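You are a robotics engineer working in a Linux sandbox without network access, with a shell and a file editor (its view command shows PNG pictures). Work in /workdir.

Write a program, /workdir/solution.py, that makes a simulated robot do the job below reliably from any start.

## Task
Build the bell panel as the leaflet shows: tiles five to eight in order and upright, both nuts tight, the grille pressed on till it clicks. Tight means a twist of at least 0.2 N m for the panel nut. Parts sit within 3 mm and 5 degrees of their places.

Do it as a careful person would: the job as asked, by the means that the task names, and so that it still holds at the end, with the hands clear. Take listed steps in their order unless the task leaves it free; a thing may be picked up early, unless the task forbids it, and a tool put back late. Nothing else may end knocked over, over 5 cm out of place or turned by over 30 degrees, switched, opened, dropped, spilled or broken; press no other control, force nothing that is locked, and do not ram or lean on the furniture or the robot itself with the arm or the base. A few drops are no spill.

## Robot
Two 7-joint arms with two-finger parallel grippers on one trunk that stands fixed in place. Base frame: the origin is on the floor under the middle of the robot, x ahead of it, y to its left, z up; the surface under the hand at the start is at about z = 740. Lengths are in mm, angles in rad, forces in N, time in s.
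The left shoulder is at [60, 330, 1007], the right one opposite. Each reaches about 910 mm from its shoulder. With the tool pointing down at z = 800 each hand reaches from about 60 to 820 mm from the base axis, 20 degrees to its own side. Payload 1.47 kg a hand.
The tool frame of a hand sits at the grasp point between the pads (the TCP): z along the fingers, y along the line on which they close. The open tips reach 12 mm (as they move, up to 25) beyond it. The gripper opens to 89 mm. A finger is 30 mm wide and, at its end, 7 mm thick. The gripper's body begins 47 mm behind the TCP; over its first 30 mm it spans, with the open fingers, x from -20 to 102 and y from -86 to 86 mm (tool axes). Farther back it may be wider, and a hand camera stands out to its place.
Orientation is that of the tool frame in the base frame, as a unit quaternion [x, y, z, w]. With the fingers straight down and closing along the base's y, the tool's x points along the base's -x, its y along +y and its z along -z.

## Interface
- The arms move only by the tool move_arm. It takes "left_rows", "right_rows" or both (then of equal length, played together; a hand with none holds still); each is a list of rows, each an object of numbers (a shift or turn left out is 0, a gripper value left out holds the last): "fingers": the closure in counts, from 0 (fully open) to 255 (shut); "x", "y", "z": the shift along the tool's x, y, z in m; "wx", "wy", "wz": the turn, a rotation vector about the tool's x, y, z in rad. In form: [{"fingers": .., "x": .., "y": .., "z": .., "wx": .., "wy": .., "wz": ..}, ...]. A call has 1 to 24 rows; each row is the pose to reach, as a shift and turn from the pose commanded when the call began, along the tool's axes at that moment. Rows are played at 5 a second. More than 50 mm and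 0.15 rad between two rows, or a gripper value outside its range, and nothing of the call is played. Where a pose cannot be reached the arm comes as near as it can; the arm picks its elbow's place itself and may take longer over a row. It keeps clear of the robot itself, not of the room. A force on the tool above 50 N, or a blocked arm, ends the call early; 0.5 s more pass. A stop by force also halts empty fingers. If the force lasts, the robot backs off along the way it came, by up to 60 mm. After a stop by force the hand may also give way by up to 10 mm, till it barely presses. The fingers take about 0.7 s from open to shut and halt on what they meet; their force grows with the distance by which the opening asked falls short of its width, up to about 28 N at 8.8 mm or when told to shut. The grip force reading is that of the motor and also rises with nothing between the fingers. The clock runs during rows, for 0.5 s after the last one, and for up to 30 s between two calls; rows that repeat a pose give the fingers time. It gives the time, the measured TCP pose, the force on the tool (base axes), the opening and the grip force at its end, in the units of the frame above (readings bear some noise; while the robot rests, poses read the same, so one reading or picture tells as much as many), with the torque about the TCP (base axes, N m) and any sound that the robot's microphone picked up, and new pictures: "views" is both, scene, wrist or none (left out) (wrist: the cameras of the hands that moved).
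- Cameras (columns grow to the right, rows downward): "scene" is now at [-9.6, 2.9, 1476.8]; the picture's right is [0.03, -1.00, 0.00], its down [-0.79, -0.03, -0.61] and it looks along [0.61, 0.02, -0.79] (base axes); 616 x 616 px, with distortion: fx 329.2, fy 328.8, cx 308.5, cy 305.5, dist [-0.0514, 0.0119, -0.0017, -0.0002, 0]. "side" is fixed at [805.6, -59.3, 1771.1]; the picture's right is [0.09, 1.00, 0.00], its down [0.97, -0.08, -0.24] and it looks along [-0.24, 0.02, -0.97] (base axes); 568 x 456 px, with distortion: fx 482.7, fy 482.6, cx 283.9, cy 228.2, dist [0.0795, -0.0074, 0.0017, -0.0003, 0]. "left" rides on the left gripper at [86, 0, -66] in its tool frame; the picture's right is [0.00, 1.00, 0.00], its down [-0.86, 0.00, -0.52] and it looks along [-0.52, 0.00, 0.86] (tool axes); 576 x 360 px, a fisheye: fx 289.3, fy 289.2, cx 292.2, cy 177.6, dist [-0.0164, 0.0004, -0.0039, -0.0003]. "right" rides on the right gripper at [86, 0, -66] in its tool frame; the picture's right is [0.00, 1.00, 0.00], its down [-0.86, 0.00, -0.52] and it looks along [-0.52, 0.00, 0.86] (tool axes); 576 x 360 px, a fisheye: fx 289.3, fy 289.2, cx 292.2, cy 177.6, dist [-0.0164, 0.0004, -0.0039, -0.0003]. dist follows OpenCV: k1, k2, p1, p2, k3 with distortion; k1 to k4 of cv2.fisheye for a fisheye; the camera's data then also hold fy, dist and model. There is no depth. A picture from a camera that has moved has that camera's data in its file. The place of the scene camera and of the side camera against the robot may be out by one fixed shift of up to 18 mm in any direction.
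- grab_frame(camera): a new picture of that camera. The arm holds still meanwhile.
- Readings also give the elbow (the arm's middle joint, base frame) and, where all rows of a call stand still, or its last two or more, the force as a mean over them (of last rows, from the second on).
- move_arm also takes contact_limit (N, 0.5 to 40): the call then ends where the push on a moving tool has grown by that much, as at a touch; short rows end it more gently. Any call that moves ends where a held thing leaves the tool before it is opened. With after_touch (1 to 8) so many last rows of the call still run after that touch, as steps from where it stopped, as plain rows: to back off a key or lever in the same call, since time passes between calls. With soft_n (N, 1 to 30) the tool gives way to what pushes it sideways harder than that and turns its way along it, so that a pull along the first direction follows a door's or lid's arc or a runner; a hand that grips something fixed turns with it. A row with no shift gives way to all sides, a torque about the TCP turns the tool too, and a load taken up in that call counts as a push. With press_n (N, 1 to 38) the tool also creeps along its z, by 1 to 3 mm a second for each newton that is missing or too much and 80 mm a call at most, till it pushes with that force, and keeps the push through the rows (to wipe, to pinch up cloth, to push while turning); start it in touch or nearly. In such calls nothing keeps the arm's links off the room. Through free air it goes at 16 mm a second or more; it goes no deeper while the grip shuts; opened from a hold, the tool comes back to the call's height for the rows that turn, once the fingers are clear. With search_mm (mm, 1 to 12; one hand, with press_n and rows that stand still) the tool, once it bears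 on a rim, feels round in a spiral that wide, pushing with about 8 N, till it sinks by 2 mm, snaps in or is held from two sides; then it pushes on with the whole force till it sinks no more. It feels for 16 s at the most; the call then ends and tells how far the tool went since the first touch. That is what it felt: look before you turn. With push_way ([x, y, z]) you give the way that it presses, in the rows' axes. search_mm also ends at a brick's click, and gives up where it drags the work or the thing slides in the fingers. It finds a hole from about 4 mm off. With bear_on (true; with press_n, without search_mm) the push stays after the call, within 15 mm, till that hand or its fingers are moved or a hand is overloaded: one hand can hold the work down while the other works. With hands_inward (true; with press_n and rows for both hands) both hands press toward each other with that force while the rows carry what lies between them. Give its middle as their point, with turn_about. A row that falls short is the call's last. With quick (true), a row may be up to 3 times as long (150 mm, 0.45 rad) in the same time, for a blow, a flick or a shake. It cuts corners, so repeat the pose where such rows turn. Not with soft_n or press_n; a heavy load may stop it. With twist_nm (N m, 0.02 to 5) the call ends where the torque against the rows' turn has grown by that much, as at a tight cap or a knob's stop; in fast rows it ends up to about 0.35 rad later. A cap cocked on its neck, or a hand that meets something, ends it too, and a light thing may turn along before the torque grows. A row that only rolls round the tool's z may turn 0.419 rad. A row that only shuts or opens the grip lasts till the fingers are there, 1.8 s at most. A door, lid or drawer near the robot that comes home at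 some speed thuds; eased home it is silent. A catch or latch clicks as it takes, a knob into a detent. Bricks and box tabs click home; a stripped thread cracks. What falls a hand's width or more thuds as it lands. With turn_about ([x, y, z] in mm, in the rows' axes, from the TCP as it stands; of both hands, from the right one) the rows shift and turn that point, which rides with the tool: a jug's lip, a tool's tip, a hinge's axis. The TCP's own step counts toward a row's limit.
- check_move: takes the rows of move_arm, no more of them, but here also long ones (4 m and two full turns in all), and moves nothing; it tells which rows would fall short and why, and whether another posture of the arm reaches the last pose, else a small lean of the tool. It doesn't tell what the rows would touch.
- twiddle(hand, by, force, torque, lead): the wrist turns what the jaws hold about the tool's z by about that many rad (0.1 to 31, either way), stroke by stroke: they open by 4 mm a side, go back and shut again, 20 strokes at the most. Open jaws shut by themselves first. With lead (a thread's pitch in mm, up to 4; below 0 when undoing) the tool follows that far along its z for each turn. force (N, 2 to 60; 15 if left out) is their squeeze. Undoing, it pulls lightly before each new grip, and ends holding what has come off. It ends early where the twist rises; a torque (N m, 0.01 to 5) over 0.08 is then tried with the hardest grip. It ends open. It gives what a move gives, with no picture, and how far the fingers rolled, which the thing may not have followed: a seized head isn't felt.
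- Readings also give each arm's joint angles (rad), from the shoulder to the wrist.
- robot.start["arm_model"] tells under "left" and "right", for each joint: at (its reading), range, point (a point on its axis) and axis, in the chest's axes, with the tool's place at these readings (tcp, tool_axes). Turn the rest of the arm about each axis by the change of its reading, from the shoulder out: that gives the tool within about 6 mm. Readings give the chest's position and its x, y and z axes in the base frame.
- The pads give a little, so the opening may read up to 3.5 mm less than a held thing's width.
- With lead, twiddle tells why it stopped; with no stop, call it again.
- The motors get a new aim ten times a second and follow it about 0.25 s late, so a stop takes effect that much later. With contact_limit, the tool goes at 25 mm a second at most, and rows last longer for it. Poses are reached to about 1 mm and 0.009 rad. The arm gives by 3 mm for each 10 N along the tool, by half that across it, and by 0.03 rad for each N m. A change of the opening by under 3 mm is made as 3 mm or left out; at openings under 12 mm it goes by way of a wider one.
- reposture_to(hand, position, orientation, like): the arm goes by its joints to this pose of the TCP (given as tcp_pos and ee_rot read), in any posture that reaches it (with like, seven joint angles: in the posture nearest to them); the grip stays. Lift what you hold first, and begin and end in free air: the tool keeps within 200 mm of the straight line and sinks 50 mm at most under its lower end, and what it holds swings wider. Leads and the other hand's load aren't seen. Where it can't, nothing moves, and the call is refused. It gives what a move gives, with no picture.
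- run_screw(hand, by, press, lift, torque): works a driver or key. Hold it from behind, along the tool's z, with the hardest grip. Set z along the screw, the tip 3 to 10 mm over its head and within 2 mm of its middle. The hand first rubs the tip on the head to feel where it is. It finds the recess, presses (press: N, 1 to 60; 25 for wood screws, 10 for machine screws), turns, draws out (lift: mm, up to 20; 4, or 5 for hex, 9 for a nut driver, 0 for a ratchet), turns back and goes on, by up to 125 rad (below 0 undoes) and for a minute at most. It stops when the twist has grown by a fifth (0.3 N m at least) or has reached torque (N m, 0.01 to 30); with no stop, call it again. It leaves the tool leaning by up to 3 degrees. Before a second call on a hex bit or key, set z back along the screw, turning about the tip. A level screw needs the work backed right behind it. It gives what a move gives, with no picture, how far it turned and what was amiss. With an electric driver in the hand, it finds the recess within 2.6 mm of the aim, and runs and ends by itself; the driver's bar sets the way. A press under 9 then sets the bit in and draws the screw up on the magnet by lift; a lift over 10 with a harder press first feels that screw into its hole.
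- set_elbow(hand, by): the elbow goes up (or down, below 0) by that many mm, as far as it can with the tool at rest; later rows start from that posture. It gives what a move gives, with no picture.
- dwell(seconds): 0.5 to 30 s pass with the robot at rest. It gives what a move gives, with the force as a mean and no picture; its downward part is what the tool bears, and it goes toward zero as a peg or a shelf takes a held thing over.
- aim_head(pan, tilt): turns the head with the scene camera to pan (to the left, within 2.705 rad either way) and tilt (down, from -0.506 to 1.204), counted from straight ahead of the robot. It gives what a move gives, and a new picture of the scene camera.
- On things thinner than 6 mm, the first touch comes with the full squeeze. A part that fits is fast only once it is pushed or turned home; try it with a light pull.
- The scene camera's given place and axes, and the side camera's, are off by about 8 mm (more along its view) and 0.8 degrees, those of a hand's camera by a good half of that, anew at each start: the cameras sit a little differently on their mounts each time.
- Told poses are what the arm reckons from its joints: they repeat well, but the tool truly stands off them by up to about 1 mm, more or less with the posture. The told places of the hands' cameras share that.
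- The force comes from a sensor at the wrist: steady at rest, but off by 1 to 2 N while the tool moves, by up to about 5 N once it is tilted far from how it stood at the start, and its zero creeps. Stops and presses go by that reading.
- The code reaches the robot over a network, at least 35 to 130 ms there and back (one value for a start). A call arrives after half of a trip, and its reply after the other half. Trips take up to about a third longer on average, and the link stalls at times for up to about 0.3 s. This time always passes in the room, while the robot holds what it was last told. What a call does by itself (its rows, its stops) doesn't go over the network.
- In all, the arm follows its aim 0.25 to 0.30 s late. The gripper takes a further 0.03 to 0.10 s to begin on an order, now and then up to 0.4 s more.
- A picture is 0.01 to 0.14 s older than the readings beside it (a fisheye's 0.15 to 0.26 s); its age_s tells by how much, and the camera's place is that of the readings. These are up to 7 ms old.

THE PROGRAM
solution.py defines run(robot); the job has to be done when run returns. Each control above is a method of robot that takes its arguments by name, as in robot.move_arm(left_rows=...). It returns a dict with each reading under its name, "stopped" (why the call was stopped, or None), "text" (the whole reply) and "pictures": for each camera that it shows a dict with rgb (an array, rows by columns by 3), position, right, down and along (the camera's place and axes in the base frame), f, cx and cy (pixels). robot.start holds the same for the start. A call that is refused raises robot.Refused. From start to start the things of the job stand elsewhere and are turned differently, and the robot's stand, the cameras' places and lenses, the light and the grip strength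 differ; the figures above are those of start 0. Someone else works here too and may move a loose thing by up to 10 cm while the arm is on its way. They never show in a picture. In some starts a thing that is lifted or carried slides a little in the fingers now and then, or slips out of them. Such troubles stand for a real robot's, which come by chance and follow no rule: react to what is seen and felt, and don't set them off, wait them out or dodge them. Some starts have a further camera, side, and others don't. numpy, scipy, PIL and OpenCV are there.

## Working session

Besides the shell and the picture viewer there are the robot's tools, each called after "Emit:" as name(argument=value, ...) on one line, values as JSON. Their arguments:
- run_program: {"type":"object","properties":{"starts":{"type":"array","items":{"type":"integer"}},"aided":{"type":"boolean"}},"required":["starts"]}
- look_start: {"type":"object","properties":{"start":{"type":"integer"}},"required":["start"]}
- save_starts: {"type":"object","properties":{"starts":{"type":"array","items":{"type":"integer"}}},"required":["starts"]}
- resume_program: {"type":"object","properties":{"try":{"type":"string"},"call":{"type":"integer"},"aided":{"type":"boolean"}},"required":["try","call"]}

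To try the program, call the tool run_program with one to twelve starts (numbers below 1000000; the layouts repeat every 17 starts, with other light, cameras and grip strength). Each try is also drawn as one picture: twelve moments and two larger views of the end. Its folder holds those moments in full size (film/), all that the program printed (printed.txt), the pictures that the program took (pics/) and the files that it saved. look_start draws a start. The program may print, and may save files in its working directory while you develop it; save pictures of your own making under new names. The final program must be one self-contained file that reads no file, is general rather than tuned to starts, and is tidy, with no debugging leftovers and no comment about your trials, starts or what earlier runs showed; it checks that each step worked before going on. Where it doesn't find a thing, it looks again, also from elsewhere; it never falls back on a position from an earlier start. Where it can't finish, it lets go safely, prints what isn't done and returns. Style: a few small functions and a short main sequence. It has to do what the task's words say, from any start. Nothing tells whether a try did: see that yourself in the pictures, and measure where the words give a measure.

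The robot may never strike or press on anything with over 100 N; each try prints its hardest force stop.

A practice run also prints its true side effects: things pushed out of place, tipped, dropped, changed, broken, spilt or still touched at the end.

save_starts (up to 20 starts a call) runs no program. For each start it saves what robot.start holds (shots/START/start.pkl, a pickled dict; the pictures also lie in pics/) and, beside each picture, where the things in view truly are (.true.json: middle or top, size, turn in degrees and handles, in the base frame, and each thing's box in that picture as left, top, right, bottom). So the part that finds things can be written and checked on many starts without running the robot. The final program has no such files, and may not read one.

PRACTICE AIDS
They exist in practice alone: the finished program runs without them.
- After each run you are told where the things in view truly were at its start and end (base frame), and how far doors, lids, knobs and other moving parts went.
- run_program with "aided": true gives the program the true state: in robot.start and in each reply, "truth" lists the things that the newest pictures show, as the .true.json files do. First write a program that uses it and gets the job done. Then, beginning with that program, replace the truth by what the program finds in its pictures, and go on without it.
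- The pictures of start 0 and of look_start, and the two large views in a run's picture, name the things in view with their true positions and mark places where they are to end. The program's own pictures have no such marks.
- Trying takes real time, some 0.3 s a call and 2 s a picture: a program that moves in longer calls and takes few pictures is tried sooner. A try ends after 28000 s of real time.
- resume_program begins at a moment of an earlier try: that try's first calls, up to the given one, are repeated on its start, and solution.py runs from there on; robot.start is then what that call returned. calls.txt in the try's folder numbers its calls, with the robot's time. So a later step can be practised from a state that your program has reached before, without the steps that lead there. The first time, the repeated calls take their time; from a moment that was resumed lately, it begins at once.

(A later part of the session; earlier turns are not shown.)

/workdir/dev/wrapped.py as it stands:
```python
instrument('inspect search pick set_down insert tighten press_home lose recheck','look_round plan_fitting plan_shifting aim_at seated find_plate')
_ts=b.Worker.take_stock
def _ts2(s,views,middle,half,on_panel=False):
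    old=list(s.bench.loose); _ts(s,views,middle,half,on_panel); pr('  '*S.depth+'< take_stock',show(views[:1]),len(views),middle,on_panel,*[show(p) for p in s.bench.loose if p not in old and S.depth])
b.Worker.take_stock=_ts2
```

```bash
cd /workdir && sed -n 430,840p dev/bell.py
```

```text
    """How far the views speak for (above 0) or against a tile's digit standing upright on its top at this pose."""
    drawn = np.full((200, 180), 255, np.uint8)
    cv2.putText(drawn, kind, (44, 134), cv2.FONT_HERSHEY_SIMPLEX, 4.6, 0, 19)
    cv2.rectangle(drawn, (37, 158), (143, 170), 0, -1)
    drawn = cv2.GaussianBlur(cv2.resize(drawn, (45, 50), interpolation=cv2.INTER_AREA), (0, 0), 1.2)[5:-4, 5:-5]
    face = apply(frame, grid(np.arange(9, -9.7, -0.4), np.arange(-8, 8.1, 0.4), [11.5])[:, (1, 0, 2)]).reshape(47, 41, 3)
    total, weights = np.zeros((47, 41), np.float32), 1e-6
    for view in views:
        pixels = view.project(face)
        weight = max(0, unit(view.pose[:3, 3] - face[23, 20]) @ frame[:3, 2] - 0.15) * view.open[view.index(pixels)].min()
        patch = view.sample(view.rgb, pixels).max(2)
        total += np.float32(weight * patch / (np.percentile(patch, 75) + 1))
        weights += weight
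    match = cv2.matchTemplate(total, drawn.astype(np.float32), cv2.TM_CCOEFF_NORMED).max()
    return (match * ramp(total[10:-10, 10:-10].std() / weights, 0, 0.06) - 0.4) * ramp(weights, 0, 0.4)


def flips(frame):
    """The poses in which a block fills the same room."""
    return [frame, frame @ turned(Z, 180), frame @ turned(X, 180), frame @ turned(Y, 180)]


def locate(views, kind, spot, levels, radius, covers):
    """The best fit of a part that rests on one of the levels, within a radius of a spot."""
    shape = SHAPES[kind]
    frames = [resting(kind, attitude, spot, level) for attitude in attitudes(kind) for level in levels]
    frames = scan(views, shape, frames, radius, covers)
    firsts = np.unique(np.round([frame[2, :3] for frame in frames], 1) + 0, axis=0, return_index=True)[1]
    fits = [Fit(views, kind, refine(views, shape, frames[i], FREE, covers), covers) for i in {0, 1, 2, 3, *firsts}]
    for fit in fits:
        if kind in TILES:
            evidence, fit.pose = max(((digit_evidence(views, kind, f), f) for f in flips(fit.pose)), key=lambda e: e[0])
            fit.merit *= 1 + evidence
        elif tilt(fit.pose) < 10:
            fit.merit *= 1.15
    best = max(fits, key=lambda fit: fit.merit)
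    for level in levels:
        frame = resting(kind, turned(Z, heading(best.pose)), best.place, level)
        if tilt(best.pose) < (1.5 if kind == "plate" else 10) and abs(frame[2, 3] - best.place[2]) < 4:
            flat = Fit(views, kind, refine(views, shape, frame, FLAT, covers), covers)
            return flat if flat.edges > best.edges - 0.12 else best
    return best


def striking_spots(views, points, masks):
    """For each kind of part, those of a grid of points that stand out in its paints, the strongest first."""
    total, weights = 0, 1e-3
    for view, mask in zip(views, masks):
        index = view.index(view.project(points))
        flat = cv2.blur(view.log[index], (2, 2))
        odd = np.max([np.minimum(*(norm(cv2.morphologyEx(flat, way, np.ones(line)), axis=2) for line in ((1, 45), (45, 1))))
                      for way in (cv2.MORPH_TOPHAT, cv2.MORPH_BLACKHAT)], axis=0)
        odd = cv2.morphologyEx(ramp(odd, 0.15, 0.6) * mask, cv2.MORPH_OPEN, np.ones((3, 3)))
        weight = view.open[index] * (0.1 + 0.9 * mask) * (300 / norm(points - view.pose[:3, 3], axis=2)) ** 4
        total = total + weight * odd * (view.paints()[(slice(None), *index)] / 100 + 0.5)
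        weights = weights + weight
    spots = {}
    for kind in PARTS:
        own = [PAINTS.index(paint) for paint in SHAPES[kind].paints]
        score = cv2.GaussianBlur((total[own].sum(0) / weights).astype(np.float32), (0, 0), SHAPES[kind].corners.max() / 4)
        peaks = (score == cv2.dilate(score, np.ones((15, 15)))) & (score > 0.03)
        spots[kind] = points[peaks][np.argsort(-score[peaks])]
    return spots


# ---------------------------------------------------------------- arms

OPEN, NOTHING = 89.0, np.zeros((0, 3))


class Stuck(Exception):
    """The job cannot go on."""


@functools.lru_cache(None)
def hand_points(opening):
    """Points on the outside of a hand, in its tool frame; those of its body stand a little proud."""
    half, tip = opening / 2, tip_reach(opening)
    across, body = np.linspace(-15, 15, 7), np.linspace(-1, 1, 15)
    finger = np.vstack([grid(across, (half, half + 4, half + 7.5), (tip,)), grid(across, (half, half + 12), (tip - 9, tip - 22)),
                        grid(across * 1.4, (half, half + 14, half + 28), (tip - 36, tip - 50))])
    wide = 70 + opening / 5
    box = np.vstack([grid(np.linspace(-23, 25, 5), wide * body, (-44, -77)), grid(np.linspace(25, 105, 8), 40 * body, (-44, -77, -100))])
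    return np.vstack([finger, finger * (1, -1, 1), box] + [ring(z, 49) for z in (-77, -100, -125, -150)])


def hovering(tool, opening, load=NOTHING):
    """The pose straight above this one in which the hand and its load are clear of all on the board."""
    return raised(tool, max(0, ABOVE_ALL - apply(tool, np.vstack([hand_points(round(opening)), load]))[:, 2].min()))


class Arm:
    """One arm: its readings, its kinematics and its plain moves."""

    def __init__(self, robot, side):
        self.robot, self.side, self.sign = robot, side, 1 if side == "left" else -1
        self.model = {key: np.array(value) for key, value in robot.start["arm_model"][side].items()}
        self.chest = np.array(robot.start["chest position"])
        self.shoulder = self.chest + self.model["point"][0]
        self.camera, self.case, self.heard, self.load = Camera(), None, "", NOTHING
        self.note(robot.start)

    def note(self, reply, aim=None):
        """Takes in a reply; aim is the commanded pose, which rows count from, if the arm got there."""
        side = self.side
        self.tool = pose(reply[side + "_tcp_pos"], Rotation.from_quat(reply[side + "_ee_rot"]).as_matrix())
        self.joints, self.opening = np.array(reply[side + "_joint angles"]), reply[side + "_opening"]
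        self.stopped = reply.get("stopped") or ""
        if "left the tool" in self.stopped:
            self.load = NOTHING
        self.heard += str(reply.get("heard") or "")
        self.arrived = aim is not None and not self.stopped and norm(aim[:3, 3] - self.tool[:3, 3]) < 2.5
        self.aim = aim if self.arrived else self.tool
        return reply

    def chain(self, joints):
        """The tool's pose, and a point and the axis of each joint, at these joint angles."""
        frame, points, axes = pose(self.chest), [], []
        for axis, point, angle in zip(self.model["axis"], self.model["point"], joints - self.model["at"]):
            points.append(apply(frame, point))
            axes.append(frame[:3, :3] @ axis)
            turn = cv2.Rodrigues(axis * angle)[0]
            frame = frame @ pose(point - turn @ point, turn)
        return frame @ pose(self.model["tcp"], self.model["tool_axes"].T), np.array(points), np.array(axes)

    def posture(self, tool):
        """Joint angles for a tool pose, with the elbow straight up and clear of limits; None if there are none."""
        wrist = apply(tool, -247 * Z) - self.shoulder
        if not 230 < norm(wrist) < 740 or wrist[0] < 90:
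            return None
        bearing = np.arctan2(wrist[1], wrist[0])
        roll = np.arctan2(tool[1, 1], tool[0, 1]) + np.pi / 2 - bearing
        joints = np.array([-self.sign * bearing, 0.1, 0, 2, 0, 0.9, self.sign * ((roll + np.pi) % (2 * np.pi) - np.pi)])
        for _ in range(30):
            now, points, axes = self.chain(joints)
            error = np.r_[(tool - now)[:3, 3] / 200, rotvec(tool @ inv(now))]
            if norm(error) < 2e-3:
                joints[6] = (joints[6] + np.pi) % (2 * np.pi) - np.pi
                low, high = self.model["range"].T
                easy = joints[3] > 0.55 and abs(joints[4]) < 2.3 and abs(joints[5]) > 0.15
                return joints if easy and np.all((low + 0.15 < joints) & (joints < high - 0.15)) else None
            rates = np.c_[np.cross(axes, now[:3, 3] - points) / 200, axes].T * (1, 1, 0, 1, 1, 1, 1)
            step = rates.T @ np.linalg.solve(rates @ rates.T + 1e-3 * np.eye(6), error)
            joints += step * min(1, 0.5 / np.abs(step).max())
        return None

    def balls(self, joints):
        """Middles and radii of balls that cover the arm from its elbow to its hand."""
        tool, points, _ = self.chain(joints)
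        middles = np.vstack([np.linspace(points[3], points[4], 6), apply(tool, np.outer((-270, -210, -150, -70), Z))])
        return middles, np.array([65, 65, 60, 60, 60, 80, 55, 52, 52, 100])

    def play(self, rows, aim=None, **options):
        return self.note(self.robot.move_arm(**{self.side + "_rows": rows}, **options), aim)

    def move(self, goal, pace=40, **options):
        """Moves in a straight line, at pace mm a row; tells whether it got there."""
        for _ in range(3):
            change = inv(self.aim) @ goal
            way = np.r_[change[:3, 3] / 1000, rotvec(change)]
            count = int(np.clip(np.ceil(max(norm(way[:3]) * 1000 / pace, norm(way[3:]) / 0.1)), 1, 23))
            shares = [*np.arange(1, count + 1) / count, 1]
            self.play([dict(zip(("x", "y", "z", "wx", "wy", "wz"), (way * s).tolist())) for s in shares], goal, **options)
            if self.arrived or self.stopped:
                break
        return self.arrived

    def feel(self, goal, limit=4):
        """Moves slowly toward a pose till something is touched; gives the height left to go."""
        self.move(goal, pace=4, contact_limit=limit)
        return self.tool[2, 3] - goal[2, 3]

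    def swing(self, goal, joints):
        """Goes to a pose by the joints; tells whether it got there."""
        try:
            self.note(self.robot.reposture_to(hand=self.side, position=goal[:3, 3].tolist(), like=joints.tolist(),
                                              orientation=Rotation.from_matrix(goal[:3, :3]).as_quat().tolist()), goal)
        except self.robot.Refused:
            return False
        return not self.stopped and (self.arrived or self.move(goal))

    def grip(self, opening):
        counts = np.interp(opening, [0, 8.1, 18.9, 36.8, 54.1, 72, 88.8], [255, 230, 200, 150, 100, 50, 0])
        self.play([{"fingers": int(round(counts))}] * 4, self.aim)

    def look(self):
        reply = self.play([{"z": 0.0}], self.aim, views="wrist")
        return View(reply["pictures"][self.side], self.camera, self.tool, self.opening)


# ---------------------------------------------------------------- the bench

CASE_ON_BOARD = pose((55, 0, CASE - BOARD)) @ turned(Z, -90)
PLATE_ON_BOARD = pose((-95, 0, BATTENS + 4 - BOARD)) @ turned(Z, -90)
TABLE_FRONT, LEFT_WALL, LETTER_BOXES, LEAFLET = -208, 560, -570, 205


class Bench:
    """Where things are. The table's edge, the walls and the leaflet are reckoned from the board."""

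    def __init__(self, board, case):
        self.board, self.case = board, case
        self.loose, self.fitted = [], []
        self.plate = board @ PLATE_ON_BOARD

    def covers(self):
        """The big things that hide others."""
        return [(SHAPES["board"], self.board), (SHAPES["case"], self.case)] + [
            (SHAPES[step.kind], self.case @ step.seat) for step in self.fitted if step.kind == "plate"]

    def levels(self, spot):
        """The heights on which a thing near this spot may rest."""
        def outside(frame, a, b):
            return (np.abs(apply(inv(frame), spot)[:2]) - (a, b)).max()

        edge = outside(self.board, 160, 350)
        closed = any(step.kind == "plate" for step in self.fitted)
        near = {TABLE: edge > -30, BOARD: edge < 30, CASE + 4 * closed: outside(self.case, 137, 50) < 15,
                BATTENS + 4: not closed and outside(self.plate, 137, 50) < 15 or outside(self.case, 110, 40) < 0}
        return [level for level, possible in near.items() if possible]

    def heights(self, without=None):
        """A map of heights with a cell for each mm, from 0 on in x and from -800 on in y."""
        things = [("board", self.board), ("case", self.case)] + [(s.kind, self.case @ s.seat) for s in self.fitted]
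        things += [(part.kind, part.pose) for part in self.loose if part is not without]
        blocks = [apply(frame, piece) for kind, frame in things for piece in SHAPES[kind].pieces]
        blocks += [apply(self.case, ring(21, 4, at=(x, 0))) for x in (-122, 122)]
        blocks += [apply(self.board @ PLATE_ON_BOARD, ring(-4, 80, 50))]
        if not any(kind == "plate" for kind, _ in things) and (without is None or without.kind != "plate"):
            blocks += [apply(self.plate, piece) for piece in SHAPES["plate"].pieces]
        heights = np.full((1600, 1100), TABLE, np.float32)
        heights[:, :int(self.board[0, 3] + TABLE_FRONT - 15)] -= 60
        for block in sorted(blocks, key=lambda b: b[:, 2].max()):
            cv2.fillConvexPoly(heights, cv2.convexHull(np.int32(block[:, :2] + (0.5, 800.5))), float(block[:, 2].max()))
        return cv2.dilate(heights, np.ones((3, 3)))

    def overreach(self, points, radii=0):
        """How far balls reach into the side walls, and into the room left for the leaflet."""
        x, y, z = apply(inv(self.board), points).T
        walls = np.maximum(y + radii - LEFT_WALL, np.minimum(LETTER_BOXES - y + radii, x + radii + 285))
        return walls.max(), (x + radii - LEAFLET - 0.45 * np.maximum(z + 12, 50)).max()


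def headroom(heights, points):
    """How far each point lies above the map of heights."""
    return points[..., 2] - heights[(points[..., 1] + 800.5).astype(int).clip(0, 1599), (points[..., 0] + 0.5).astype(int).clip(0, 1099)]


# ---------------------------------------------------------------- the job's steps and ways to hold their parts

class Step:
    """A part and its seat in the case's frame. It meets its hole at entry mm above the seat; within slack it is in."""

    def __init__(self, kind, seat, entry=12, slack=5):
        self.kind, self.seat, self.entry, self.slack = kind, pose(seat), entry, slack

    def seats(self):
        """The poses in the case's frame that count as seated."""
        step = 15 if SHAPES[self.kind].round else 180 if self.kind == "lamp" else 360
        return [self.seat @ turned(Z, way) for way in range(0, 360, step)]


PLATE_STEP = Step("plate", (0, 0, 4), entry=21, slack=3)
STEPS = ([Step("speaker", (0, -6, -1)), Step("lamp", (0, 36, -0.5))]
         + [Step(digit, (x, 20, -0.5)) for digit, x in zip(TILES, TILE_X)]
         + [Step("button", (x, -22, 1)) for x in TILE_X]
         + [PLATE_STEP]
         + [Step("nut", (x, 0, 10.5), entry=17, slack=9.5) for x in (-122, 122)]
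         + [Step("grille", (0, -6, 14), entry=8, slack=4)])
GRIP_DEPTH = {"button": 10, "nut": 5.5, "grille": 7.5, "plate": 9.5}
ROOM_TO_PICK, ROOM_TO_LEAVE = 13, 7


def top_holds(kind):
    """Tool poses, in the part's frame, that hold it squarely by its top; each with the width held."""
    shape = SHAPES[kind]
    grip = np.array([0, -6 if kind == "plate" else 0, shape.corners[:, 2].max() - GRIP_DEPTH.get(kind, 7)])
    for way in range(0, 360, 15 if shape.round else 90):
        hold = turned(Z, way) @ turned(Y, 180)
        width = round(2 * shape.depth(grip[None] + Z, hold[None, :3, 1])[0])
        yield pose(grip + tip_reach(width) * Z) @ hold, width


def closing_lines(part):
    """The level directions, square to the part's axis, in which fingers can close on it."""
    if not SHAPES[part.kind].round:
        lines = [line for line in part.pose[:3, :2].T if abs(line[2]) < 0.5]
    elif 5 < tilt(part.pose) < 175:
        lines = [unit(np.cross(Z, part.pose[:3, 2]))]
    else:
        lines = [(part.pose @ turned(Z, way))[:3, 0] for way in range(0, 180, 30)]
    return lines + [-line for line in lines]


def side_holds(part, heights):
    """Holds at any pitch that let a part be picked up and then set down standing, or failing that lying.

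    Gives for each its cost, the tool's pose in the part's frame, the width held and the attitude to end in."""
    shape, inward = SHAPES[part.kind], inv(part.pose)[:3, :3]
    shifts = grid(np.arange(-12, 13, 2.0), [0], np.arange(-8, 13, 1.0))
    for line in closing_lines(part):
        across = inward @ line
        flank = grid(np.arange(-28, 29), np.arange(-13, 13) + 0.5) @ np.array([np.cross(Z, across), Z])
        half = shape.depth(flank, np.tile(across, (len(flank), 1)))
        flank, half = flank[half > 0.6 * half.max()], half[half > 0.6 * half.max()]
        lean = np.degrees(np.arctan2(np.cross(Z, part.pose[:3, 2]) @ line, part.pose[2, 2]))
        foot = shape.depth(np.array([[0, 0, shape.corners[:, 2].min() + 0.1]]), np.cross(Z, across)[None])[0]
        safe = 0.5 * np.degrees(np.arctan2(foot, -shape.corners[:, 2].min()))
        ends = [(0, 0)] + [(rest, rest / 12) for rest in (6, 12, 18) if rest < safe and abs(lean) > 45]
        ends += [(90, 20), (102, 21)] if abs(lean) > 135 else [(90, 20)] if abs(lean) > 45 else []
        plumb = unit(line * line[2] - Z)
        for pitch in range(-35, 66, 5):
            turn = inward @ (pose(turn=np.array([np.cross(line, plumb), line, plumb]).T) @ turned(Y, pitch))[:3, :3]
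            spots = flank @ turn - shifts[:, None]
            inside = np.minimum(15 - np.abs(spots[..., 0]), -spots[..., 2])
            widths = np.where(inside > -1.5, half, 0).max(1)
            touch = (inside > 0.5) & (half > widths[:, None] - 0.02)
            firm = np.sqrt(touch.sum(1)) * (1 if shape.round else 0.3) - 0.03 * norm(shifts, axis=1)
            for width in np.unique(np.round(2 * widths[firm > 1.7])):
                places = (shifts - tip_reach(width) * Z) @ turn.T
                hand = hand_points(round(width + ROOM_TO_PICK)) @ turn.T + places[:, None]
                free = (headroom(heights, apply(part.pose, hand)).min(1) > 1.5) & (np.round(2 * widths) == width)
                for end, cost in ends:
                    attitude = resting(part.kind, turned(across, np.sign(lean) * end), (0, 0), 0)
                    score = np.minimum(firm, 3.2) * (free & ((hand @ attitude[2, :3]).min(1) + attitude[2, 3] > 1.5))
                    if score.max() > 1.7:
                        best = (score + 0.01 * firm).argmax()
                        slant = (pitch / 60) ** 2 + ((180 - tilt(attitude @ pose(turn=turn))) / 60) ** 2
                        yield cost + slant - score[best], pose(places[best], turn), width, attitude


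# ---------------------------------------------------------------- moving about

FEW_STATIONS = [(-10, 320), (0, 120)]
MANY_STATIONS = [(-150, 350), (110, 370), (130, 200), (-140, 200), (-130, 60), (130, 60)]


class Worker:
    """Both arms at the bench; one works while the other waits at its side."""

    def __init__(self, robot):
        self.robot, self.arms = robot, [Arm(robot, "left"), Arm(robot, "right")]
        self.bench, self.waiting = None, {}

    def rest_pose(self, arm):
        middle = self.bench.board[1, 3]
        return pose((310, np.clip(arm.shoulder[1], middle - 390, middle + 390), 1020)) @ turned(Z, 50 * arm.sign) @ turned(Y, 180)

    def trouble(self, arm, joints, points, heights, margin):
        """Infinite where the arm, with its hand at these points, would touch something; else a cost of coming near."""
        if joints is None or headroom(heights, points).min() < margin:
            return np.inf
        middles, radii = arm.balls(joints)
        walls, leaflet = np.maximum(self.bench.overreach(middles[:-1], radii[:-1]), self.bench.overreach(points))
        others, sizes = self.waiting[arm.side]
        apart = (norm(middles[:, None] - others, axis=2) - radii[:, None] - sizes).min()
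        if walls > 0 or leaflet > 45 or apart < 10 or (middles[:-2, 2] - radii[:-2]).min() < ABOVE_ALL - 10:
            return np.inf
        return max(0, leaflet) / 10 + max(0, abs(joints[6]) - 2.4) + max(0, 1.1 - joints[3])

    def pose_cost(self, arm, tool, opening, heights):
        """The cost of coming straight down to a pose with this opening; infinite where that can't be done."""
        points = apply(tool, hand_points(round(opening)))
        if headroom(heights, points).min() < 1:
            return np.inf
        joints, above = arm.posture(tool), arm.posture(raised(hovering(tool, opening), 15))
        if joints is None or above is None or np.abs(above - joints).max() > 0.6:
            return np.inf
        tight = headroom(heights, apply(tool, hand_points(round(opening) + 10))).min() < 1
        return self.trouble(arm, joints, points, heights, 1) + tight

    def travel(self, arm, goal):
        """Goes through free air to a pose, higher up where the direct way isn't clear; tells whether it got there."""
        heights, points = self.bench.heights(), np.vstack([hand_points(round(arm.opening)), arm.load])
        for height in (0, 870, 920, 980):
            start, end = (raised(f, max(0, height - f[2, 3])) for f in (arm.aim, goal))
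            first, last = arm.posture(start) if height > arm.aim[2, 3] else arm.joints, arm.posture(end)
            if first is None or last is None:
                continue
            path = np.linspace(first, last, 16)[2:]
            if all(self.trouble(arm, q, apply(arm.chain(q)[0], points), heights, 6) < np.inf for q in path):
                if (height <= arm.aim[2, 3] or arm.move(start)) and arm.swing(end, last):
                    return height <= goal[2, 3] or arm.move(goal)
                if arm.stopped:
                    return False
        return False

    def rest(self, arm):
        goal = self.rest_pose(arm)
        if norm((goal - arm.tool)[:3, 3]) > 10 and not self.travel(arm, goal):
            arm.move(raised(arm.aim, 40))
            arm.swing(goal, arm.posture(goal))

    def take_turn(self, arm):
        self.rest(self.arms[arm is self.arms[0]])

    def nearest_arms(self, spot):
        return sorted(self.arms, key=lambda arm: norm((spot - arm.shoulder)[:2]))

    # ------------------------------------------------------------ looking

    def look_round(self, spot, height, arm=None):
        """Four pictures of a spot, from all sides, with the hand at this height above it or as near as it gets."""
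        arm = arm or self.nearest_arms(spot)[0]
        self.take_turn(arm)
        arm.grip(OPEN)
        x, y = self.bench.board[:2, 3]
        way = np.array([min(max(spot[0], 270), x + 150), np.clip(spot[1], y - 440, y + 430)]) - arm.shoulder[:2]
        place = arm.shoulder[:2] + unit(way) * np.clip(norm(way), 250, 680 - 0.2 * max(0, height - 830))
        bearing = np.degrees(np.arctan2(way[1], way[0])) + 180
        views = []
```

```bash
cd /workdir && sed -n 840,1260p dev/bell.py
```

```text
        views = []
        for roll in (135, 45, -45, -135)[::1 if arm.joints[6] * arm.sign > 0 else -1]:
            if self.travel(arm, pose((*place, height)) @ turned(Z, bearing + roll) @ turned(Y, 180)):
                views.append(arm.look())
        return views

    def find_bench(self):
        """Finds the board and the case, at first in the pictures of the start."""
        views = [View(self.robot.start["pictures"][a.side], a.camera, a.tool, a.opening) for a in self.arms]
        for way in (None, 45, -45, 90):
            for arm in self.arms if way else []:
                goal = pose((380, 220 * arm.sign, 1120)) @ turned(Z, way * arm.sign) @ turned(Y, 180)
                if arm.swing(goal, arm.posture(goal)):
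                    views.append(arm.look())
            for view in views[-2:]:
                pixels = view.rgb[view.open > 0]
                view.camera.white = np.float32(np.median(pixels[pixels[:, 1] >= np.percentile(pixels[:, 1], 65)], axis=0))
            guesses = [pose((x, y, BOARD)) @ turned(Z, a) for x, y, a in grid(range(400, 701, 100), range(-200, 301, 100), range(-12, 13, 4))]
            board = refine(views, SHAPES["board"], scan(views, SHAPES["board"], guesses, 52)[0], FLAT, reach=8)
            guesses = [board @ CASE_ON_BOARD @ turned(Z, a) for a in range(-6, 7, 2)]
            case = refine(views, SHAPES["case"], scan(views, SHAPES["case"], guesses, 35)[0], FLAT)
            if max(Fit([v], "case", refine([v], SHAPES["case"], case, LEVEL)).edges for v in views) > 0.5:
                self.bench = Bench(board, case)
                self.waiting = {a.side: b.balls(b.posture(self.rest_pose(b))) for a, b in (self.arms, self.arms[::-1])}
                return
        raise Stuck("the case was not found")

    def overview(self, arm, stations, height):
        return [view for x, y in stations
                for view in self.look_round(apply(self.bench.board, np.array([x, y * arm.sign, 0])), height, arm)]

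    def get_to_know(self):
        """Looks over the whole bench, calibrating each wrist camera on the case and the board on the way."""
        bench, seen = self.bench, []
        for arm in self.arms:
            views = self.overview(arm, FEW_STATIONS, 950)
            close = self.look_round(bench.case[:3, 3], 860, arm)
            if len(views) < 4 or len(close) < 3:
                raise Stuck("the bench cannot be looked over")
            bench.case = arm.case = calibrate(arm.camera, views, close, bench.case)
            bench.board = bench.case @ inv(CASE_ON_BOARD)
            bare = apply(bench.board, grid(range(-140, 141, 10), np.r_[-330:-160:10, 170:340:10], [0]))
            colours = [v.rgb[v.index(v.project(bare))][v.open[v.index(v.project(bare))] > 0] for v in views]
            arm.camera.white = np.float32(np.median(np.vstack(colours), axis=0) / (0.6, 0.5, 0.43))
            seen += views + close
        self.find_plate(seen)
        self.take_stock(seen, bench.board[:3, 3], (230, 470))

    def best_views(self, views, spot):
        showing = [v for v in views if v.open[v.index(v.project(spot + np.array([[0, 0, 0], [0, 0, 18]])))].all()]
        return sorted(showing, key=lambda view: norm(view.pose[:3, 3] - spot))[:4]

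    def find_plate(self, views):
        """Finds the face plate where it was, or else round about there."""
        bench, spot = self.bench, self.bench.plate[:3, 3]
        views = self.best_views(views, spot) or views
        for radius, levels in ((15, [bench.plate[2, 3] - 4]), (130, [BATTENS - 3, CASE + 14])):
            fit = locate(views, "plate", spot, levels, radius, [])
            if fit.edges > 0.5:
                bench.plate = fit.pose
                return fit
        return None

    def take_stock(self, views, middle, half, on_panel=False):
        """Notes the loose parts that the views show round a spot, in place of those known there before."""
        bench = self.bench
        xs, ys = (np.arange(m - h, m + h, 2.0) for m, h in zip(middle, half))
        points = grid(xs, ys, [BOARD + 8]).reshape(len(xs), len(ys), 3)
        masks = []
        for view in views:
            eye = view.pose[:3, 3]

            def meets(frame, z):
                return apply(inv(frame), eye + (points - eye) * (z - eye[2]) / (BOARD + 8 - eye[2]))

            mask = (meets(bench.board, TABLE)[..., 0] > TABLE_FRONT) & (meets(bench.board, BOARD + 8)[..., 0] < LEAFLET + 10 + 70 * on_panel)
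            for frame, z in [] if on_panel else [(bench.case, CASE), (bench.case, BOARD + 6), (bench.plate, bench.plate[2, 3])]:
                mask &= (np.abs(meets(frame, z)[..., :2]) > (140, 53)).any(2)
            masks.append(mask.astype(np.float32))
        bench.loose = [part for part in bench.loose if (np.abs(part.place - middle)[:2] > half).any()]
        for kind, spots in striking_spots(views, points, masks).items():
            wanted = PARTS[kind] - sum(thing.kind == kind for thing in bench.fitted + bench.loose)
            doubtful = []
            for spot in [s for s in spots if not self.taken(s, 0)][:wanted + 10]:
                near = self.best_views(views, spot)
                if wanted > 0 and near and not self.taken(spot, 0):
                    fit = locate(near, kind, spot, bench.levels(spot), 16, bench.covers())
                    if fit.quality > SURE and not self.taken(fit.place, 4):
                        bench.loose.append(fit)
                        wanted -= 1
                    elif fit.quality > LIKELY:
                        doubtful.append(fit)
            for fit in sorted(doubtful, key=lambda f: -f.quality):
                if wanted > 0 and not self.taken(fit.place, 4):
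                    bench.loose.append(fit)
                    wanted -= 1

    def taken(self, spot, margin):
        """Whether a known part stands at this spot."""
        things = [(p.kind, p.place) for p in self.bench.loose]
        things += [(s.kind, (self.bench.case @ s.seat)[:3, 3]) for s in self.bench.fitted if s.kind != "plate"]
        return any(norm((place - spot)[:2]) < SHAPES[kind].corners.max() + margin for kind, place in things)

    def note_parts(self, views, kind, middle, half):
        """Takes stock round a spot, on the panel too if need be; tells whether a part of this kind is known then."""
        for on_panel in (False, True) if views else ():
            self.take_stock(views, middle, half, on_panel)
            if any(part.kind == kind for part in self.bench.loose):
                return True
        return False

    def look_about(self, kind, spot):
        return self.note_parts(self.look_round(spot, 900), kind, spot, (130, 130))

    def search(self, kind, near):
        """Looks for a missing part everywhere, from more and lower stations each time, the last place first."""
        for stations, height in ((FEW_STATIONS, 950), (MANY_STATIONS, 900), (MANY_STATIONS, 860)):
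            for arm in self.nearest_arms(self.bench.case[:3, 3] + 300 * Y if near is None else near):
                middle = apply(self.bench.board, 230 * arm.sign * Y)
                if self.note_parts(self.overview(arm, stations, height), kind, middle, (250, 280)):
                    return
        raise Stuck("it was not found")

    def lamp_pose(self, lamp):
        """The lamp's ends look alike: its top is the upper one, or the one that fell away from the board's edge."""
        outward = apply(inv(self.bench.board), lamp.place) / (160, 350, 1e9)
        outward = self.bench.board[:3, :3] @ np.where(np.abs(outward) > 0.97, np.sign(outward), 0)
        return max(flips(lamp.pose), key=lambda frame: frame[:3, 2] @ (outward + 2 * Z))

    def inspect_plate(self):
        """Finds the face plate and measures it from close by."""
        for height in (860, 980, 860, 980, 860):
            spot = self.bench.plate[:3, 3]
            plate = self.find_plate(self.look_round(spot, height))
            if plate and height < 900 and norm(plate.place - spot) < 40:
                return plate
        raise Stuck("it was not found")

    def inspect(self, step, near):
        """Finds a part for this step and measures it from close by."""
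        bench, kind = self.bench, step.kind
        if kind == "plate":
            return self.inspect_plate()
        for _ in range(6):
            if not any(part.kind == kind for part in bench.loose):
                self.search(kind, near)
            seat = (bench.case @ step.seat)[:3, 3]
            known = min((p for p in bench.loose if p.kind == kind), key=lambda p: norm(p.place - seat))
            bench.loose.remove(known)
            near = known.place
            views = self.look_round(near, max(832, near[2] + 68))
            part = views and locate(views, kind, near, bench.levels(near), 14, bench.covers())
            if part and part.quality > LIKELY and not self.taken(part.place, 0):
                if kind == "lamp":
                    part.pose = self.lamp_pose(part)
                bench.loose.append(part)
                return part
            self.look_about(kind, near)
        raise Stuck("it was not found")

    # ------------------------------------------------------------ planning

    def plan_fitting(self, part, step):
        """The best way to carry a part straight to its seat: arm, hold, width and seat; None if there is none."""
        if tilt(part.pose) > (3 if part.kind == "nut" else 40):
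            return None
        heights, plans = self.bench.heights(without=part), []
        for arm in self.arms:
            seating = {}
            for hold, width in top_holds(part.kind):
                tool = part.pose @ hold
                cost = 5 * abs(tool[2, 1]) + width / 10
                if abs(tool[2, 1]) < 0.35 and (cost := cost + self.pose_cost(arm, tool, width + ROOM_TO_PICK, heights)) < np.inf:
                    for seat in step.seats():
                        way, seat = round(heading(seat @ hold)) % 360, arm.case @ seat
                        if (way, width) not in seating:
                            seating[way, width] = self.pose_cost(arm, seat @ hold, width + ROOM_TO_LEAVE, heights)
                        swing = norm(rotvec(seat @ inv(part.pose)))
                        reach = norm((seat[:3, 3] - arm.shoulder)[:2]) + norm((part.place - arm.shoulder)[:2])
                        plans.append((cost + seating[way, width] + 0.1 * swing + reach / 500, arm, hold, width, seat))
        best = min(plans, key=lambda plan: plan[0], default=[np.inf])
        return best[1:] if best[0] < np.inf else None

    def free_spots(self, part, step, heights):
        """Bare spots on the board that the arm nearest the part's seat reaches well, the handiest first."""
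        seat = (self.bench.case @ step.seat)[:3, 3]
        shoulder = self.nearest_arms(seat)[0].shoulder
        spots = apply(self.bench.board, grid(range(-120, 121, 30), range(-310, 311, 31), [0]))
        room = cv2.distanceTransform((heights < BOARD + 2).astype(np.uint8), cv2.DIST_L2, 5)
        room = room[spots[:, 1].astype(int) + 800, spots[:, 0].astype(int)] - SHAPES[part.kind].corners.max()
        reach = norm((spots - shoulder)[:, :2], axis=1)
        order = np.argsort(norm(spots - part.place, axis=1) + norm(spots - seat, axis=1) - 6 * np.minimum(room, 55))
        return [spots[i] for i in order if room[i] > 22 and 280 < reach[i] < 660]

    def set_downs(self, arm, part, step, hold, width, attitude, heights):
        """Poses on free spots in which a held part can be left, and stood up if it lies; the handiest first."""
        lying = tilt(attitude) > 45
        if lying:
            holds = side_holds(Fit([], part.kind, pose((500, 0, BOARD)) @ attitude), 0 * heights + BOARD)
            holds = sorted((h for h in holds if tilt(h[3]) < 45), key=lambda h: h[0])[:10]
        for spot in self.free_spots(part, step, heights)[:24]:
            frames = [pose(spot) @ turned(Z, way) @ attitude for way in range(0, 360, 30)]
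            costs = [self.pose_cost(arm, frame @ hold, width + ROOM_TO_PICK, heights)
                     + 0.2 * norm(rotvec(frame @ inv(part.pose))) for frame in frames]
            for frame in (frames[i] for i in np.argsort(costs) if costs[i] < 3.5):
                if not lying or any(self.pose_cost(a, frame @ h, w + ROOM_TO_PICK, heights) < 2
                                    for a in self.arms for _, h, w, _ in holds):
                    yield frame

    def plan_shifting(self, part, step, skip):
        """The best way to stand a part up on a free spot, or to bring it nearer to that: arm, hold, width, attitude."""
        heights, plans, tried = self.bench.heights(without=part), [], 0
        for cost, hold, width, attitude in side_holds(part, heights):
            plans += [(cost + norm(part.place - arm.shoulder) / 300, arm, hold, width, attitude) for arm in self.arms]
        for i, (cost, arm, hold, width, attitude) in enumerate(plans):
            plans[i] = (cost + self.pose_cost(arm, part.pose @ hold, width + ROOM_TO_PICK, heights), *plans[i][1:])
        for cost, arm, hold, width, attitude in sorted(plans, key=lambda plan: plan[0]):
            if cost < np.inf and next(self.set_downs(arm, part, step, hold, width, attitude, heights), None) is not None:
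                tried += 1
                if tried > skip:
                    return arm, hold, width, attitude
        return None

    # ------------------------------------------------------------ handling

    def holding(self, arm, width):
        return len(arm.load) > 0 and abs(arm.opening - width + 0.5) < 2.5

    def let_go(self, arm, opening):
        arm.grip(opening)
        arm.load = NOTHING
        arm.move(hovering(arm.aim, arm.opening))

    def pick(self, arm, part, hold, width):
        """Takes a part and lifts it; gives the hold as it came about, or None if the part isn't in the hand."""
        self.take_turn(arm)
        tool = part.pose @ hold
        arm.grip(width + ROOM_TO_PICK)
        if not self.travel(arm, hovering(tool, arm.opening)):
            return None
        if arm.feel(tool) < 2:
            hold = hold @ pose(apply(inv(tool), arm.tool[:3, 3]) * (1, 0, 1))
            arm.load = apply(inv(hold), SHAPES[part.kind].corners)
            arm.grip(0)
            if self.holding(arm, width):
                arm.move(hovering(arm.aim, width, arm.load), pace=20)
                if self.holding(arm, width):
                    self.bench.loose = [other for other in self.bench.loose if other is not part]
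                    return hold
        self.let_go(arm, max(width + ROOM_TO_PICK, arm.opening + ROOM_TO_LEAVE))
        return None

    def set_down(self, arm, part, step, hold, width, attitude):
        """Leaves the held part on a free spot of the board."""
        for frame in self.set_downs(arm, part, step, hold, width, attitude, self.bench.heights(without=part)):
            tool = frame @ hold
            there = self.travel(arm, hovering(tool, width, arm.load))
            if not self.holding(arm, width):
                return self.lose(arm, part, hold)
            if there and arm.feel(raised(tool, -2), limit=3) < 9:
                return self.lose(arm, part, hold, width + ROOM_TO_PICK)
            arm.move(hovering(arm.aim, width, arm.load))
        raise Stuck("there is no room to set it down")

    def lose(self, arm, part, hold, opening=None):
        """Notes the part as lying under the hand, and takes the hand away."""
        frame = arm.tool @ inv(hold)
        frame[2, 3] = min(frame[2, 3], CASE + 12)
        if part.kind == "plate":
            self.bench.plate = frame
        else:
            self.bench.loose.append(Fit([], part.kind, frame))
        self.let_go(arm, opening or arm.opening)

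    def aim_at(self, arm, part, hold, seat):
        """Corrects the hold and the seat by a picture that shows both the held part and what takes it."""
        bench, view = self.bench, arm.look()
        shape, frame = SHAPES[part.kind], arm.tool @ inv(hold)
        give = IN_GRIP[:5] + (0.05 if part.kind == "plate" else IN_GRIP[5],)
        seen = refine([view], shape, frame, give, axes=arm.tool[:3, :3], reach=8)
        if Fit([view], part.kind, seen).edges > max(0.5, Fit([view], part.kind, frame).edges + 0.1):
            frame = seen
        if part.kind not in ("plate", "nut"):
            kind, base = ("plate", arm.case @ PLATE_STEP.seat) if part.kind == "grille" else ("case", arm.case)
            covers = [(shape, frame)] + [(SHAPES[s.kind], arm.case @ s.seat) for s in bench.fitted if s is not PLATE_STEP]
            seen = refine([view], SHAPES[kind], base, LEVEL, covers)
            if Fit([view], kind, seen, covers).edges > 0.5:
                seat = raised(seen, (base - seen)[2, 3]) @ inv(base) @ seat
        return inv(frame) @ arm.tool, seat

    def insert(self, arm, part, step, hold, width, seat):
        """Lowers the held part into its seat, feeling for the hole if need be; tells whether it is in."""
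        for _ in range(3):
            if not self.travel(arm, hovering(seat @ hold, width, arm.load)) or not self.holding(arm, width):
                return False
            hold, target = self.aim_at(arm, part, hold, seat)
            tool = target @ hold
            arm.move(raised(tool, step.entry + 5), pace=10, contact_limit=4)
            left = arm.feel(raised(tool, -3), limit=6) - 3
            if left > step.slack and self.holding(arm, width):
                arm.play([{"z": 0.0}] * 4, press_n=8, search_mm=4)
                left = arm.tool[2, 3] - tool[2, 3]
            if left < step.slack:
                return self.holding(arm, width)
            arm.move(hovering(arm.tool, width, arm.load), pace=15)
        return False

    def tighten(self, arm, seat_height):
        """Runs the held nut down its stud till it is tight; tells whether it is."""
        for _ in range(6):
            arm.note(self.robot.twiddle(hand=arm.side, by=31, force=15, torque=0.3, lead=1.0))
            if "torque" in arm.stopped:
                return arm.tool[2, 3] < seat_height + 2.5
        return False

    def press_home(self, arm, step):
        """Presses the grille with the finger tips till it clicks; tells whether it did."""
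        top = (self.bench.case @ step.seat)[:3, 3] + 6 * Z
        arm.grip(18)
        arm.feel(pose(top + (tip_reach(18) - 3) * Z, arm.aim[:3, :3]))
        for force in (18, 28, 38):
            if "snap" in arm.heard or "click" in arm.heard:
                break
            arm.play([{"z": 0.0}] * 8, press_n=force)
        arm.move(raised(hovering(arm.tool, 18), 10))
        arm.grip(OPEN)
        return "snap" in arm.heard or "click" in arm.heard

    def seated(self, views, step):
        """Whether the views show the step's part in its seat."""
        bench, kind = self.bench, step.kind
        covers = bench.covers() + [(SHAPES[s.kind], bench.case @ s.seat) for s in bench.fitted if s is not step]
        seat = bench.case @ step.seat
        fit = Fit(views, kind, refine(views, SHAPES[kind], seat, (1, 1, 1, 0.01, 0.01, 0.03), covers), covers)
        upright = kind not in TILES or np.argmax([digit_evidence(views, kind, frame) for frame in flips(fit.pose)]) == 0
        return fit.edges > 0.35 and norm(fit.place - seat[:3, 3]) < 3 and upright

    def fit(self, arm, part, step, hold, width, seat):
        """Puts the held part in its place and makes it fast; tells whether that worked."""
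        arm.heard = ""
        if not self.insert(arm, part, step, hold, width, seat):
            if self.holding(arm, width):
                self.set_down(arm, part, step, hold, width, resting(part.kind, np.eye(4), (0, 0), 0))
            else:
                self.lose(arm, part, hold)
            return False
        fast = step.kind != "nut" or self.tighten(arm, (seat @ hold)[2, 3])
        self.let_go(arm, width + ROOM_TO_LEAVE)
        fast = fast and (step.kind != "grille" or self.press_home(arm, step))
        arm.grip(OPEN)
        arm.move(raised(arm.aim, 10))
        if fast and (self.seated([arm.look()], step) or self.seated(self.look_round(seat[:3, 3], 850), step)):
            return True
        self.lose(arm, part, inv(seat) @ arm.tool)
        return False

    def do(self, step):
        """Does one step of the leaflet, looking again and trying again where something goes wrong."""
        misses, near = 0, None
        for _ in range(10):
            part = self.inspect(step, near)
            near = part.place
            direct = self.plan_fitting(part, step) if misses < 2 or part.kind == "plate" else None
            plan = direct or self.plan_shifting(part, step, skip=misses) or self.plan_shifting(part, step, skip=0)
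            if not plan:
                raise Stuck("no hand can get hold of it")
            arm, hold, width, goal = plan
            hold = self.pick(arm, part, hold, width)
            misses = misses + 1 if hold is None else 0
            if hold is not None and not direct:
                self.set_down(arm, part, step, hold, width, goal)
            elif hold is not None and self.fit(arm, part, step, hold, width, goal):
                return self.bench.fitted.append(step)
        raise Stuck("it would not go into its place")

    def recheck(self):
        """Looks at all that has been fitted; what is no longer in its seat counts as loose again."""
        bench = self.bench
        views = self.look_round(bench.case[:3, 3], 870)
        for step in [step for step in bench.fitted if not self.seated(views, step)]:
            seat = bench.case @ step.seat
            if not self.seated(self.look_round(seat[:3, 3], 850), step):
                bench.fitted.remove(step)
                bench.loose.append(Fit([], step.kind, seat))

    def clear_hands(self):
        """Lets down whatever is still held and takes both hands away."""
        for arm in self.arms if self.bench else []:
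            if len(arm.load):
                arm.feel(raised(arm.aim, -100), limit=3)
                self.let_go(arm, arm.opening + ROOM_TO_LEAVE)
            self.rest(arm)

    def steps_left(self):
        return [step for step in STEPS if not self.bench or step not in self.bench.fitted]


def run(robot):
    worker = Worker(robot)
    try:
        worker.find_bench()
        worker.get_to_know()
        for _ in range(2 * len(STEPS)):
            if worker.steps_left()[:1] == [PLATE_STEP]:
                worker.recheck()
            if worker.steps_left():
                worker.do(worker.steps_left()[0])
    except Stuck as reason:
        print("Stopped:", reason)
    worker.clear_hands()
    left = [step.kind for step in worker.steps_left()]
    print("Not fitted: " + ", ".join(left) if left else "The bell panel is built.")
```

```bash
cd /workdir && cat dev/harness.py | head -120; ls runs/015_start34 | head -40; grep -n '=== step' runs/015_start34/log.txt
```

```text
"""Development wrapper: logs calls, estimates against truth, and saves state and views."""
import os,sys,pickle,time,shutil,traceback,importlib.util,resource
os.environ['OMP_NUM_THREADS']=os.environ['OPENBLAS_NUM_THREADS']='1'
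import numpy as np, cv2
cv2.setNumThreads(1)
shutil.copy('/workdir/dev/bell.py','bell_used.py')
spec=importlib.util.spec_from_file_location('bell','bell_used.py'); b=importlib.util.module_from_spec(spec); sys.modules['bell']=b; spec.loader.exec_module(b)
np.set_printoptions(precision=1,suppress=True,linewidth=200)
LOG=open('log.txt','w')
def pr(*a): print(*a,file=LOG,flush=True)
KIND={'door speaker':'speaker','panel lamp':'lamp','flat five tile':'5','flat six tile':'6','flat seven tile':'7','flat eight tile':'8','bell button':'button','panel nut':'nut','speaker grille':'grille','bell face plate':'plate','bell panel case':'case','brown work board':'board'}
class S: n=0; clock=0; truth={}; views=0; press=None; depth=0
def take_truth(r):
    T=r.get('truth')
    if T:
        T=T['things'] if isinstance(T,dict) else T
        S.truth=[t for t in T if t['name'] in KIND]
def vs_truth(kind,frame):
    c=[t for t in S.truth if KIND[t['name']]==kind and 'centre' in t]
    if not c: return ''
    t=min(c,key=lambda t:np.linalg.norm(frame[:3,3]-t['centre']))
    return 'err %s true T%d y%d'%(frame[:3,3]-t['centre'],t['tilt'],t['yaw'])
def fp(f): return '%s T%.0f y%.0f'%(f[:3,3],b.tilt(f),b.heading(f))
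def show(v):
    if isinstance(v,np.ndarray): return fp(v) if v.shape==(4,4) else str(v) if v.size<8 else 'arr'
    if isinstance(v,b.Fit): return '<%s %s e%.2f p%.2f %s>'%(v.kind,fp(v.pose),v.edges,v.paint,vs_truth(v.kind,v.pose))
    if isinstance(v,b.Arm): return v.side
    if isinstance(v,b.Step): return 'step-'+v.kind
    if isinstance(v,b.View): return 'v%d'%v.number
    if isinstance(v,(list,tuple)): return '('+', '.join(map(show,v[:6]))+(' ..%d'%len(v) if len(v)>6 else '')+')'
    if isinstance(v,float): return '%.2f'%v
    return str(v)[:40]
class Robot:
    def __init__(s,r): s.r=r; s.start=r.start; s.Refused=r.Refused; take_truth(r.start)
    def __getattr__(s,name):
        def call(**k):
            S.n+=1
            try: r=getattr(s.r,name)(**k)
            except s.r.Refused as e: pr('  '*S.depth+'#%d %s REFUSED %s'%(S.n,name,str(e)[:200])); raise
            S.clock=r.get('clock',S.clock); take_truth(r)
            side=k.get('hand') or ('left' if 'left_rows' in k else 'right')
            odd={x:v for x,v in r.items() if not x.startswith(('left','right','chest','head')) and x not in('text','pictures','truth','clock','stopped') and v}
            key=str({x:v for x,v in odd.items() if 'hardest' in x})
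            if key==S.press: odd={x:v for x,v in odd.items() if 'hardest' not in x}
            S.press=key
            opts={x:v for x,v in k.items() if x in('contact_limit','press_n','search_mm','by','torque','twist_nm','soft_n')}
            if side+'_tcp_pos' in r:
                pr('  '*S.depth+'.%d t%.0f %s %s %s o%.1f F%s j7 %.1f j3 %.1f'%(S.n,S.clock,name[:4],side[0],np.array(r[side+'_tcp_pos']),r[side+'_opening'],np.array(r[side+'_contact_force']),r[side+'_joint angles'][6],r[side+'_joint angles'][2]),opts or '',('STOP '+r['stopped'][:150]) if r.get('stopped') else '',('ODD %s'%odd) if odd else '')
            return r
        return call
def wrap(cls,name,quiet=False):
    f=getattr(cls,name,None)
    if f is None: return
    def g(*a,**k):
        args=a[1:] if isinstance(cls,type) else a
        if not quiet: pr('  '*S.depth+'> %s %s'%(name,show(args)))
        S.depth+=1; t0=time.process_time()
        try: r=f(*a,**k)
        finally: S.depth-=1
        dt=time.process_time()-t0
        pr('  '*S.depth+'< %s %s %s%s'%(name,show(args) if quiet else '',show(r),' cpu%.0f'%dt if dt>2 else ''))
        return r
    setattr(cls,name,g)
os.makedirs('views',exist_ok=True)
init=b.View.__init__
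def view_init(s,picture,camera,tool,opening):
    init(s,picture,camera,tool,opening); s.number=S.views; S.views+=1
    p=dict(picture); p['rgb']=cv2.imencode('.png',picture['rgb'])[1]
    pickle.dump(dict(pic=p,tool=tool,opening=opening,truth=S.truth,call=S.n,side=[a.side for a in S.worker.arms if a.camera is camera][0]),open('views/%03d.pkl'%s.number,'wb'))
b.View.__init__=view_init
def save_state(name):
    w=S.worker
    pickle.dump(dict(call=S.n,bench=dict(board=w.bench.board,case=w.bench.case,plate=w.bench.plate,loose=[(p.kind,p.pose) for p in w.bench.loose],fitted=[b.STEPS.index(s) for s in w.bench.fitted]),cams={a.side:(a.camera.mount,a.camera.white) for a in w.arms},cases={a.side:a.case for a in w.arms},waiting=w.waiting,start={k:v for k,v in S.start.items() if k in('arm_model','chest position')}),open('state_%s.pkl'%name,'wb'))
def load_state(w,d):
    B=d['bench']; w.bench=b.Bench(B['board'],B['case']); w.bench.plate=B['plate']; w.bench.loose=[b.Fit([],k,p) for k,p in B['loose']]; w.bench.fitted=[b.STEPS[i] for i in B['fitted']]
    for a in w.arms: a.camera.mount,a.camera.white=d['cams'][a.side]; a.case=d['cases'][a.side]
    w.waiting=d['waiting']
winit=b.Worker.__init__
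def worker_init(s,robot): winit(s,robot); S.worker=s
b.Worker.__init__=worker_init
do=b.Worker.do
def do2(s,step):
    save_state('%02d'%b.STEPS.index(step)); pr('=== step %d %s at call %d, clock %.0f, real %.0f, cpu %.0f, rss %d'%(b.STEPS.index(step),step.kind,S.n,S.clock,time.time()-S.t0,time.process_time(),resource.getrusage(0).ru_maxrss/1e3)); return do(s,step)
b.Worker.do=do2
know=b.Worker.get_to_know
def know2(s):
    know(s); pr('case',fp(s.bench.case),vs_truth('case',s.bench.case),'board',fp(s.bench.board),'plate',fp(s.bench.plate))
    for a in s.arms: pr(a.side,a.camera.mount[:3,3],b.rotvec(a.camera.mount)*1000,a.camera.white)
    for p in s.bench.loose: pr('  ',show(p))
b.Worker.get_to_know=know2
def instrument(loud,quiet):
    for n in loud.split(): wrap(b.Worker,n)
    for n in quiet.split(): wrap(b.Worker,n,True)
exec(open('/workdir/dev/wrapped.py').read())
def run(robot,state=None,last=None):
    S.t0=time.time()
    if state:
        d=pickle.load(open(state,'rb')); S.n=d['call']; robot.start.update({k:v for k,v in d['start'].items() if k not in robot.start})
        b.Worker.find_bench=lambda s:load_state(s,d); b.Worker.get_to_know=lambda s:None
    if last is not None:
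        left=b.Worker.steps_left; b.Worker.steps_left=lambda s:[x for x in left(s) if b.STEPS.index(x)<=last]
    S.start=robot.start
    try: b.run(Robot(robot))
    except Exception: pr(traceback.format_exc()); print('CRASH',traceback.format_exc()[-300:])
    pr('=== end at call %d, clock %.0f, real %.0f, cpu %.0f, fitted %d'%(S.n,S.clock,time.time()-S.t0,time.process_time(),len(S.worker.bench.fitted) if S.worker.bench else -1))
__pycache__
bell_used.py
calls.txt
film
film.png
log.txt
pics
printed.txt
solution.py
state_00.pkl
state_01.pkl
state_02.pkl
state_03.pkl
state_04.pkl
state_05.pkl
state_06.pkl
state_07.pkl
state_08.pkl
state_09.pkl
state_10.pkl
state_11.pkl
views
81:=== step 0 speaker at call 56, clock 97, real 131, cpu 19, rss 348
115:=== step 1 lamp at call 79, clock 155, real 193, cpu 21, rss 348
150:=== step 2 5 at call 103, clock 197, real 239, cpu 22, rss 348
186:=== step 3 6 at call 128, clock 245, real 281, cpu 24, rss 348
220:=== step 4 7 at call 151, clock 286, real 328, cpu 25, rss 348
257:=== step 5 8 at call 177, clock 338, real 387, cpu 27, rss 348
294:=== step 6 button at call 203, clock 389, real 430, cpu 28, rss 348
328:=== step 7 button at call 226, clock 428, real 471, cpu 29, rss 348
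364:=== step 8 button at call 251, clock 484, real 558, cpu 31, rss 348
398:=== step 9 button at call 274, clock 523, real 595, cpu 32, rss 348
485:=== step 10 plate at call 326, clock 626, real 709, cpu 36, rss 348
520:=== step 11 nut at call 349, clock 665, real 751, cpu 38, rss 348
```

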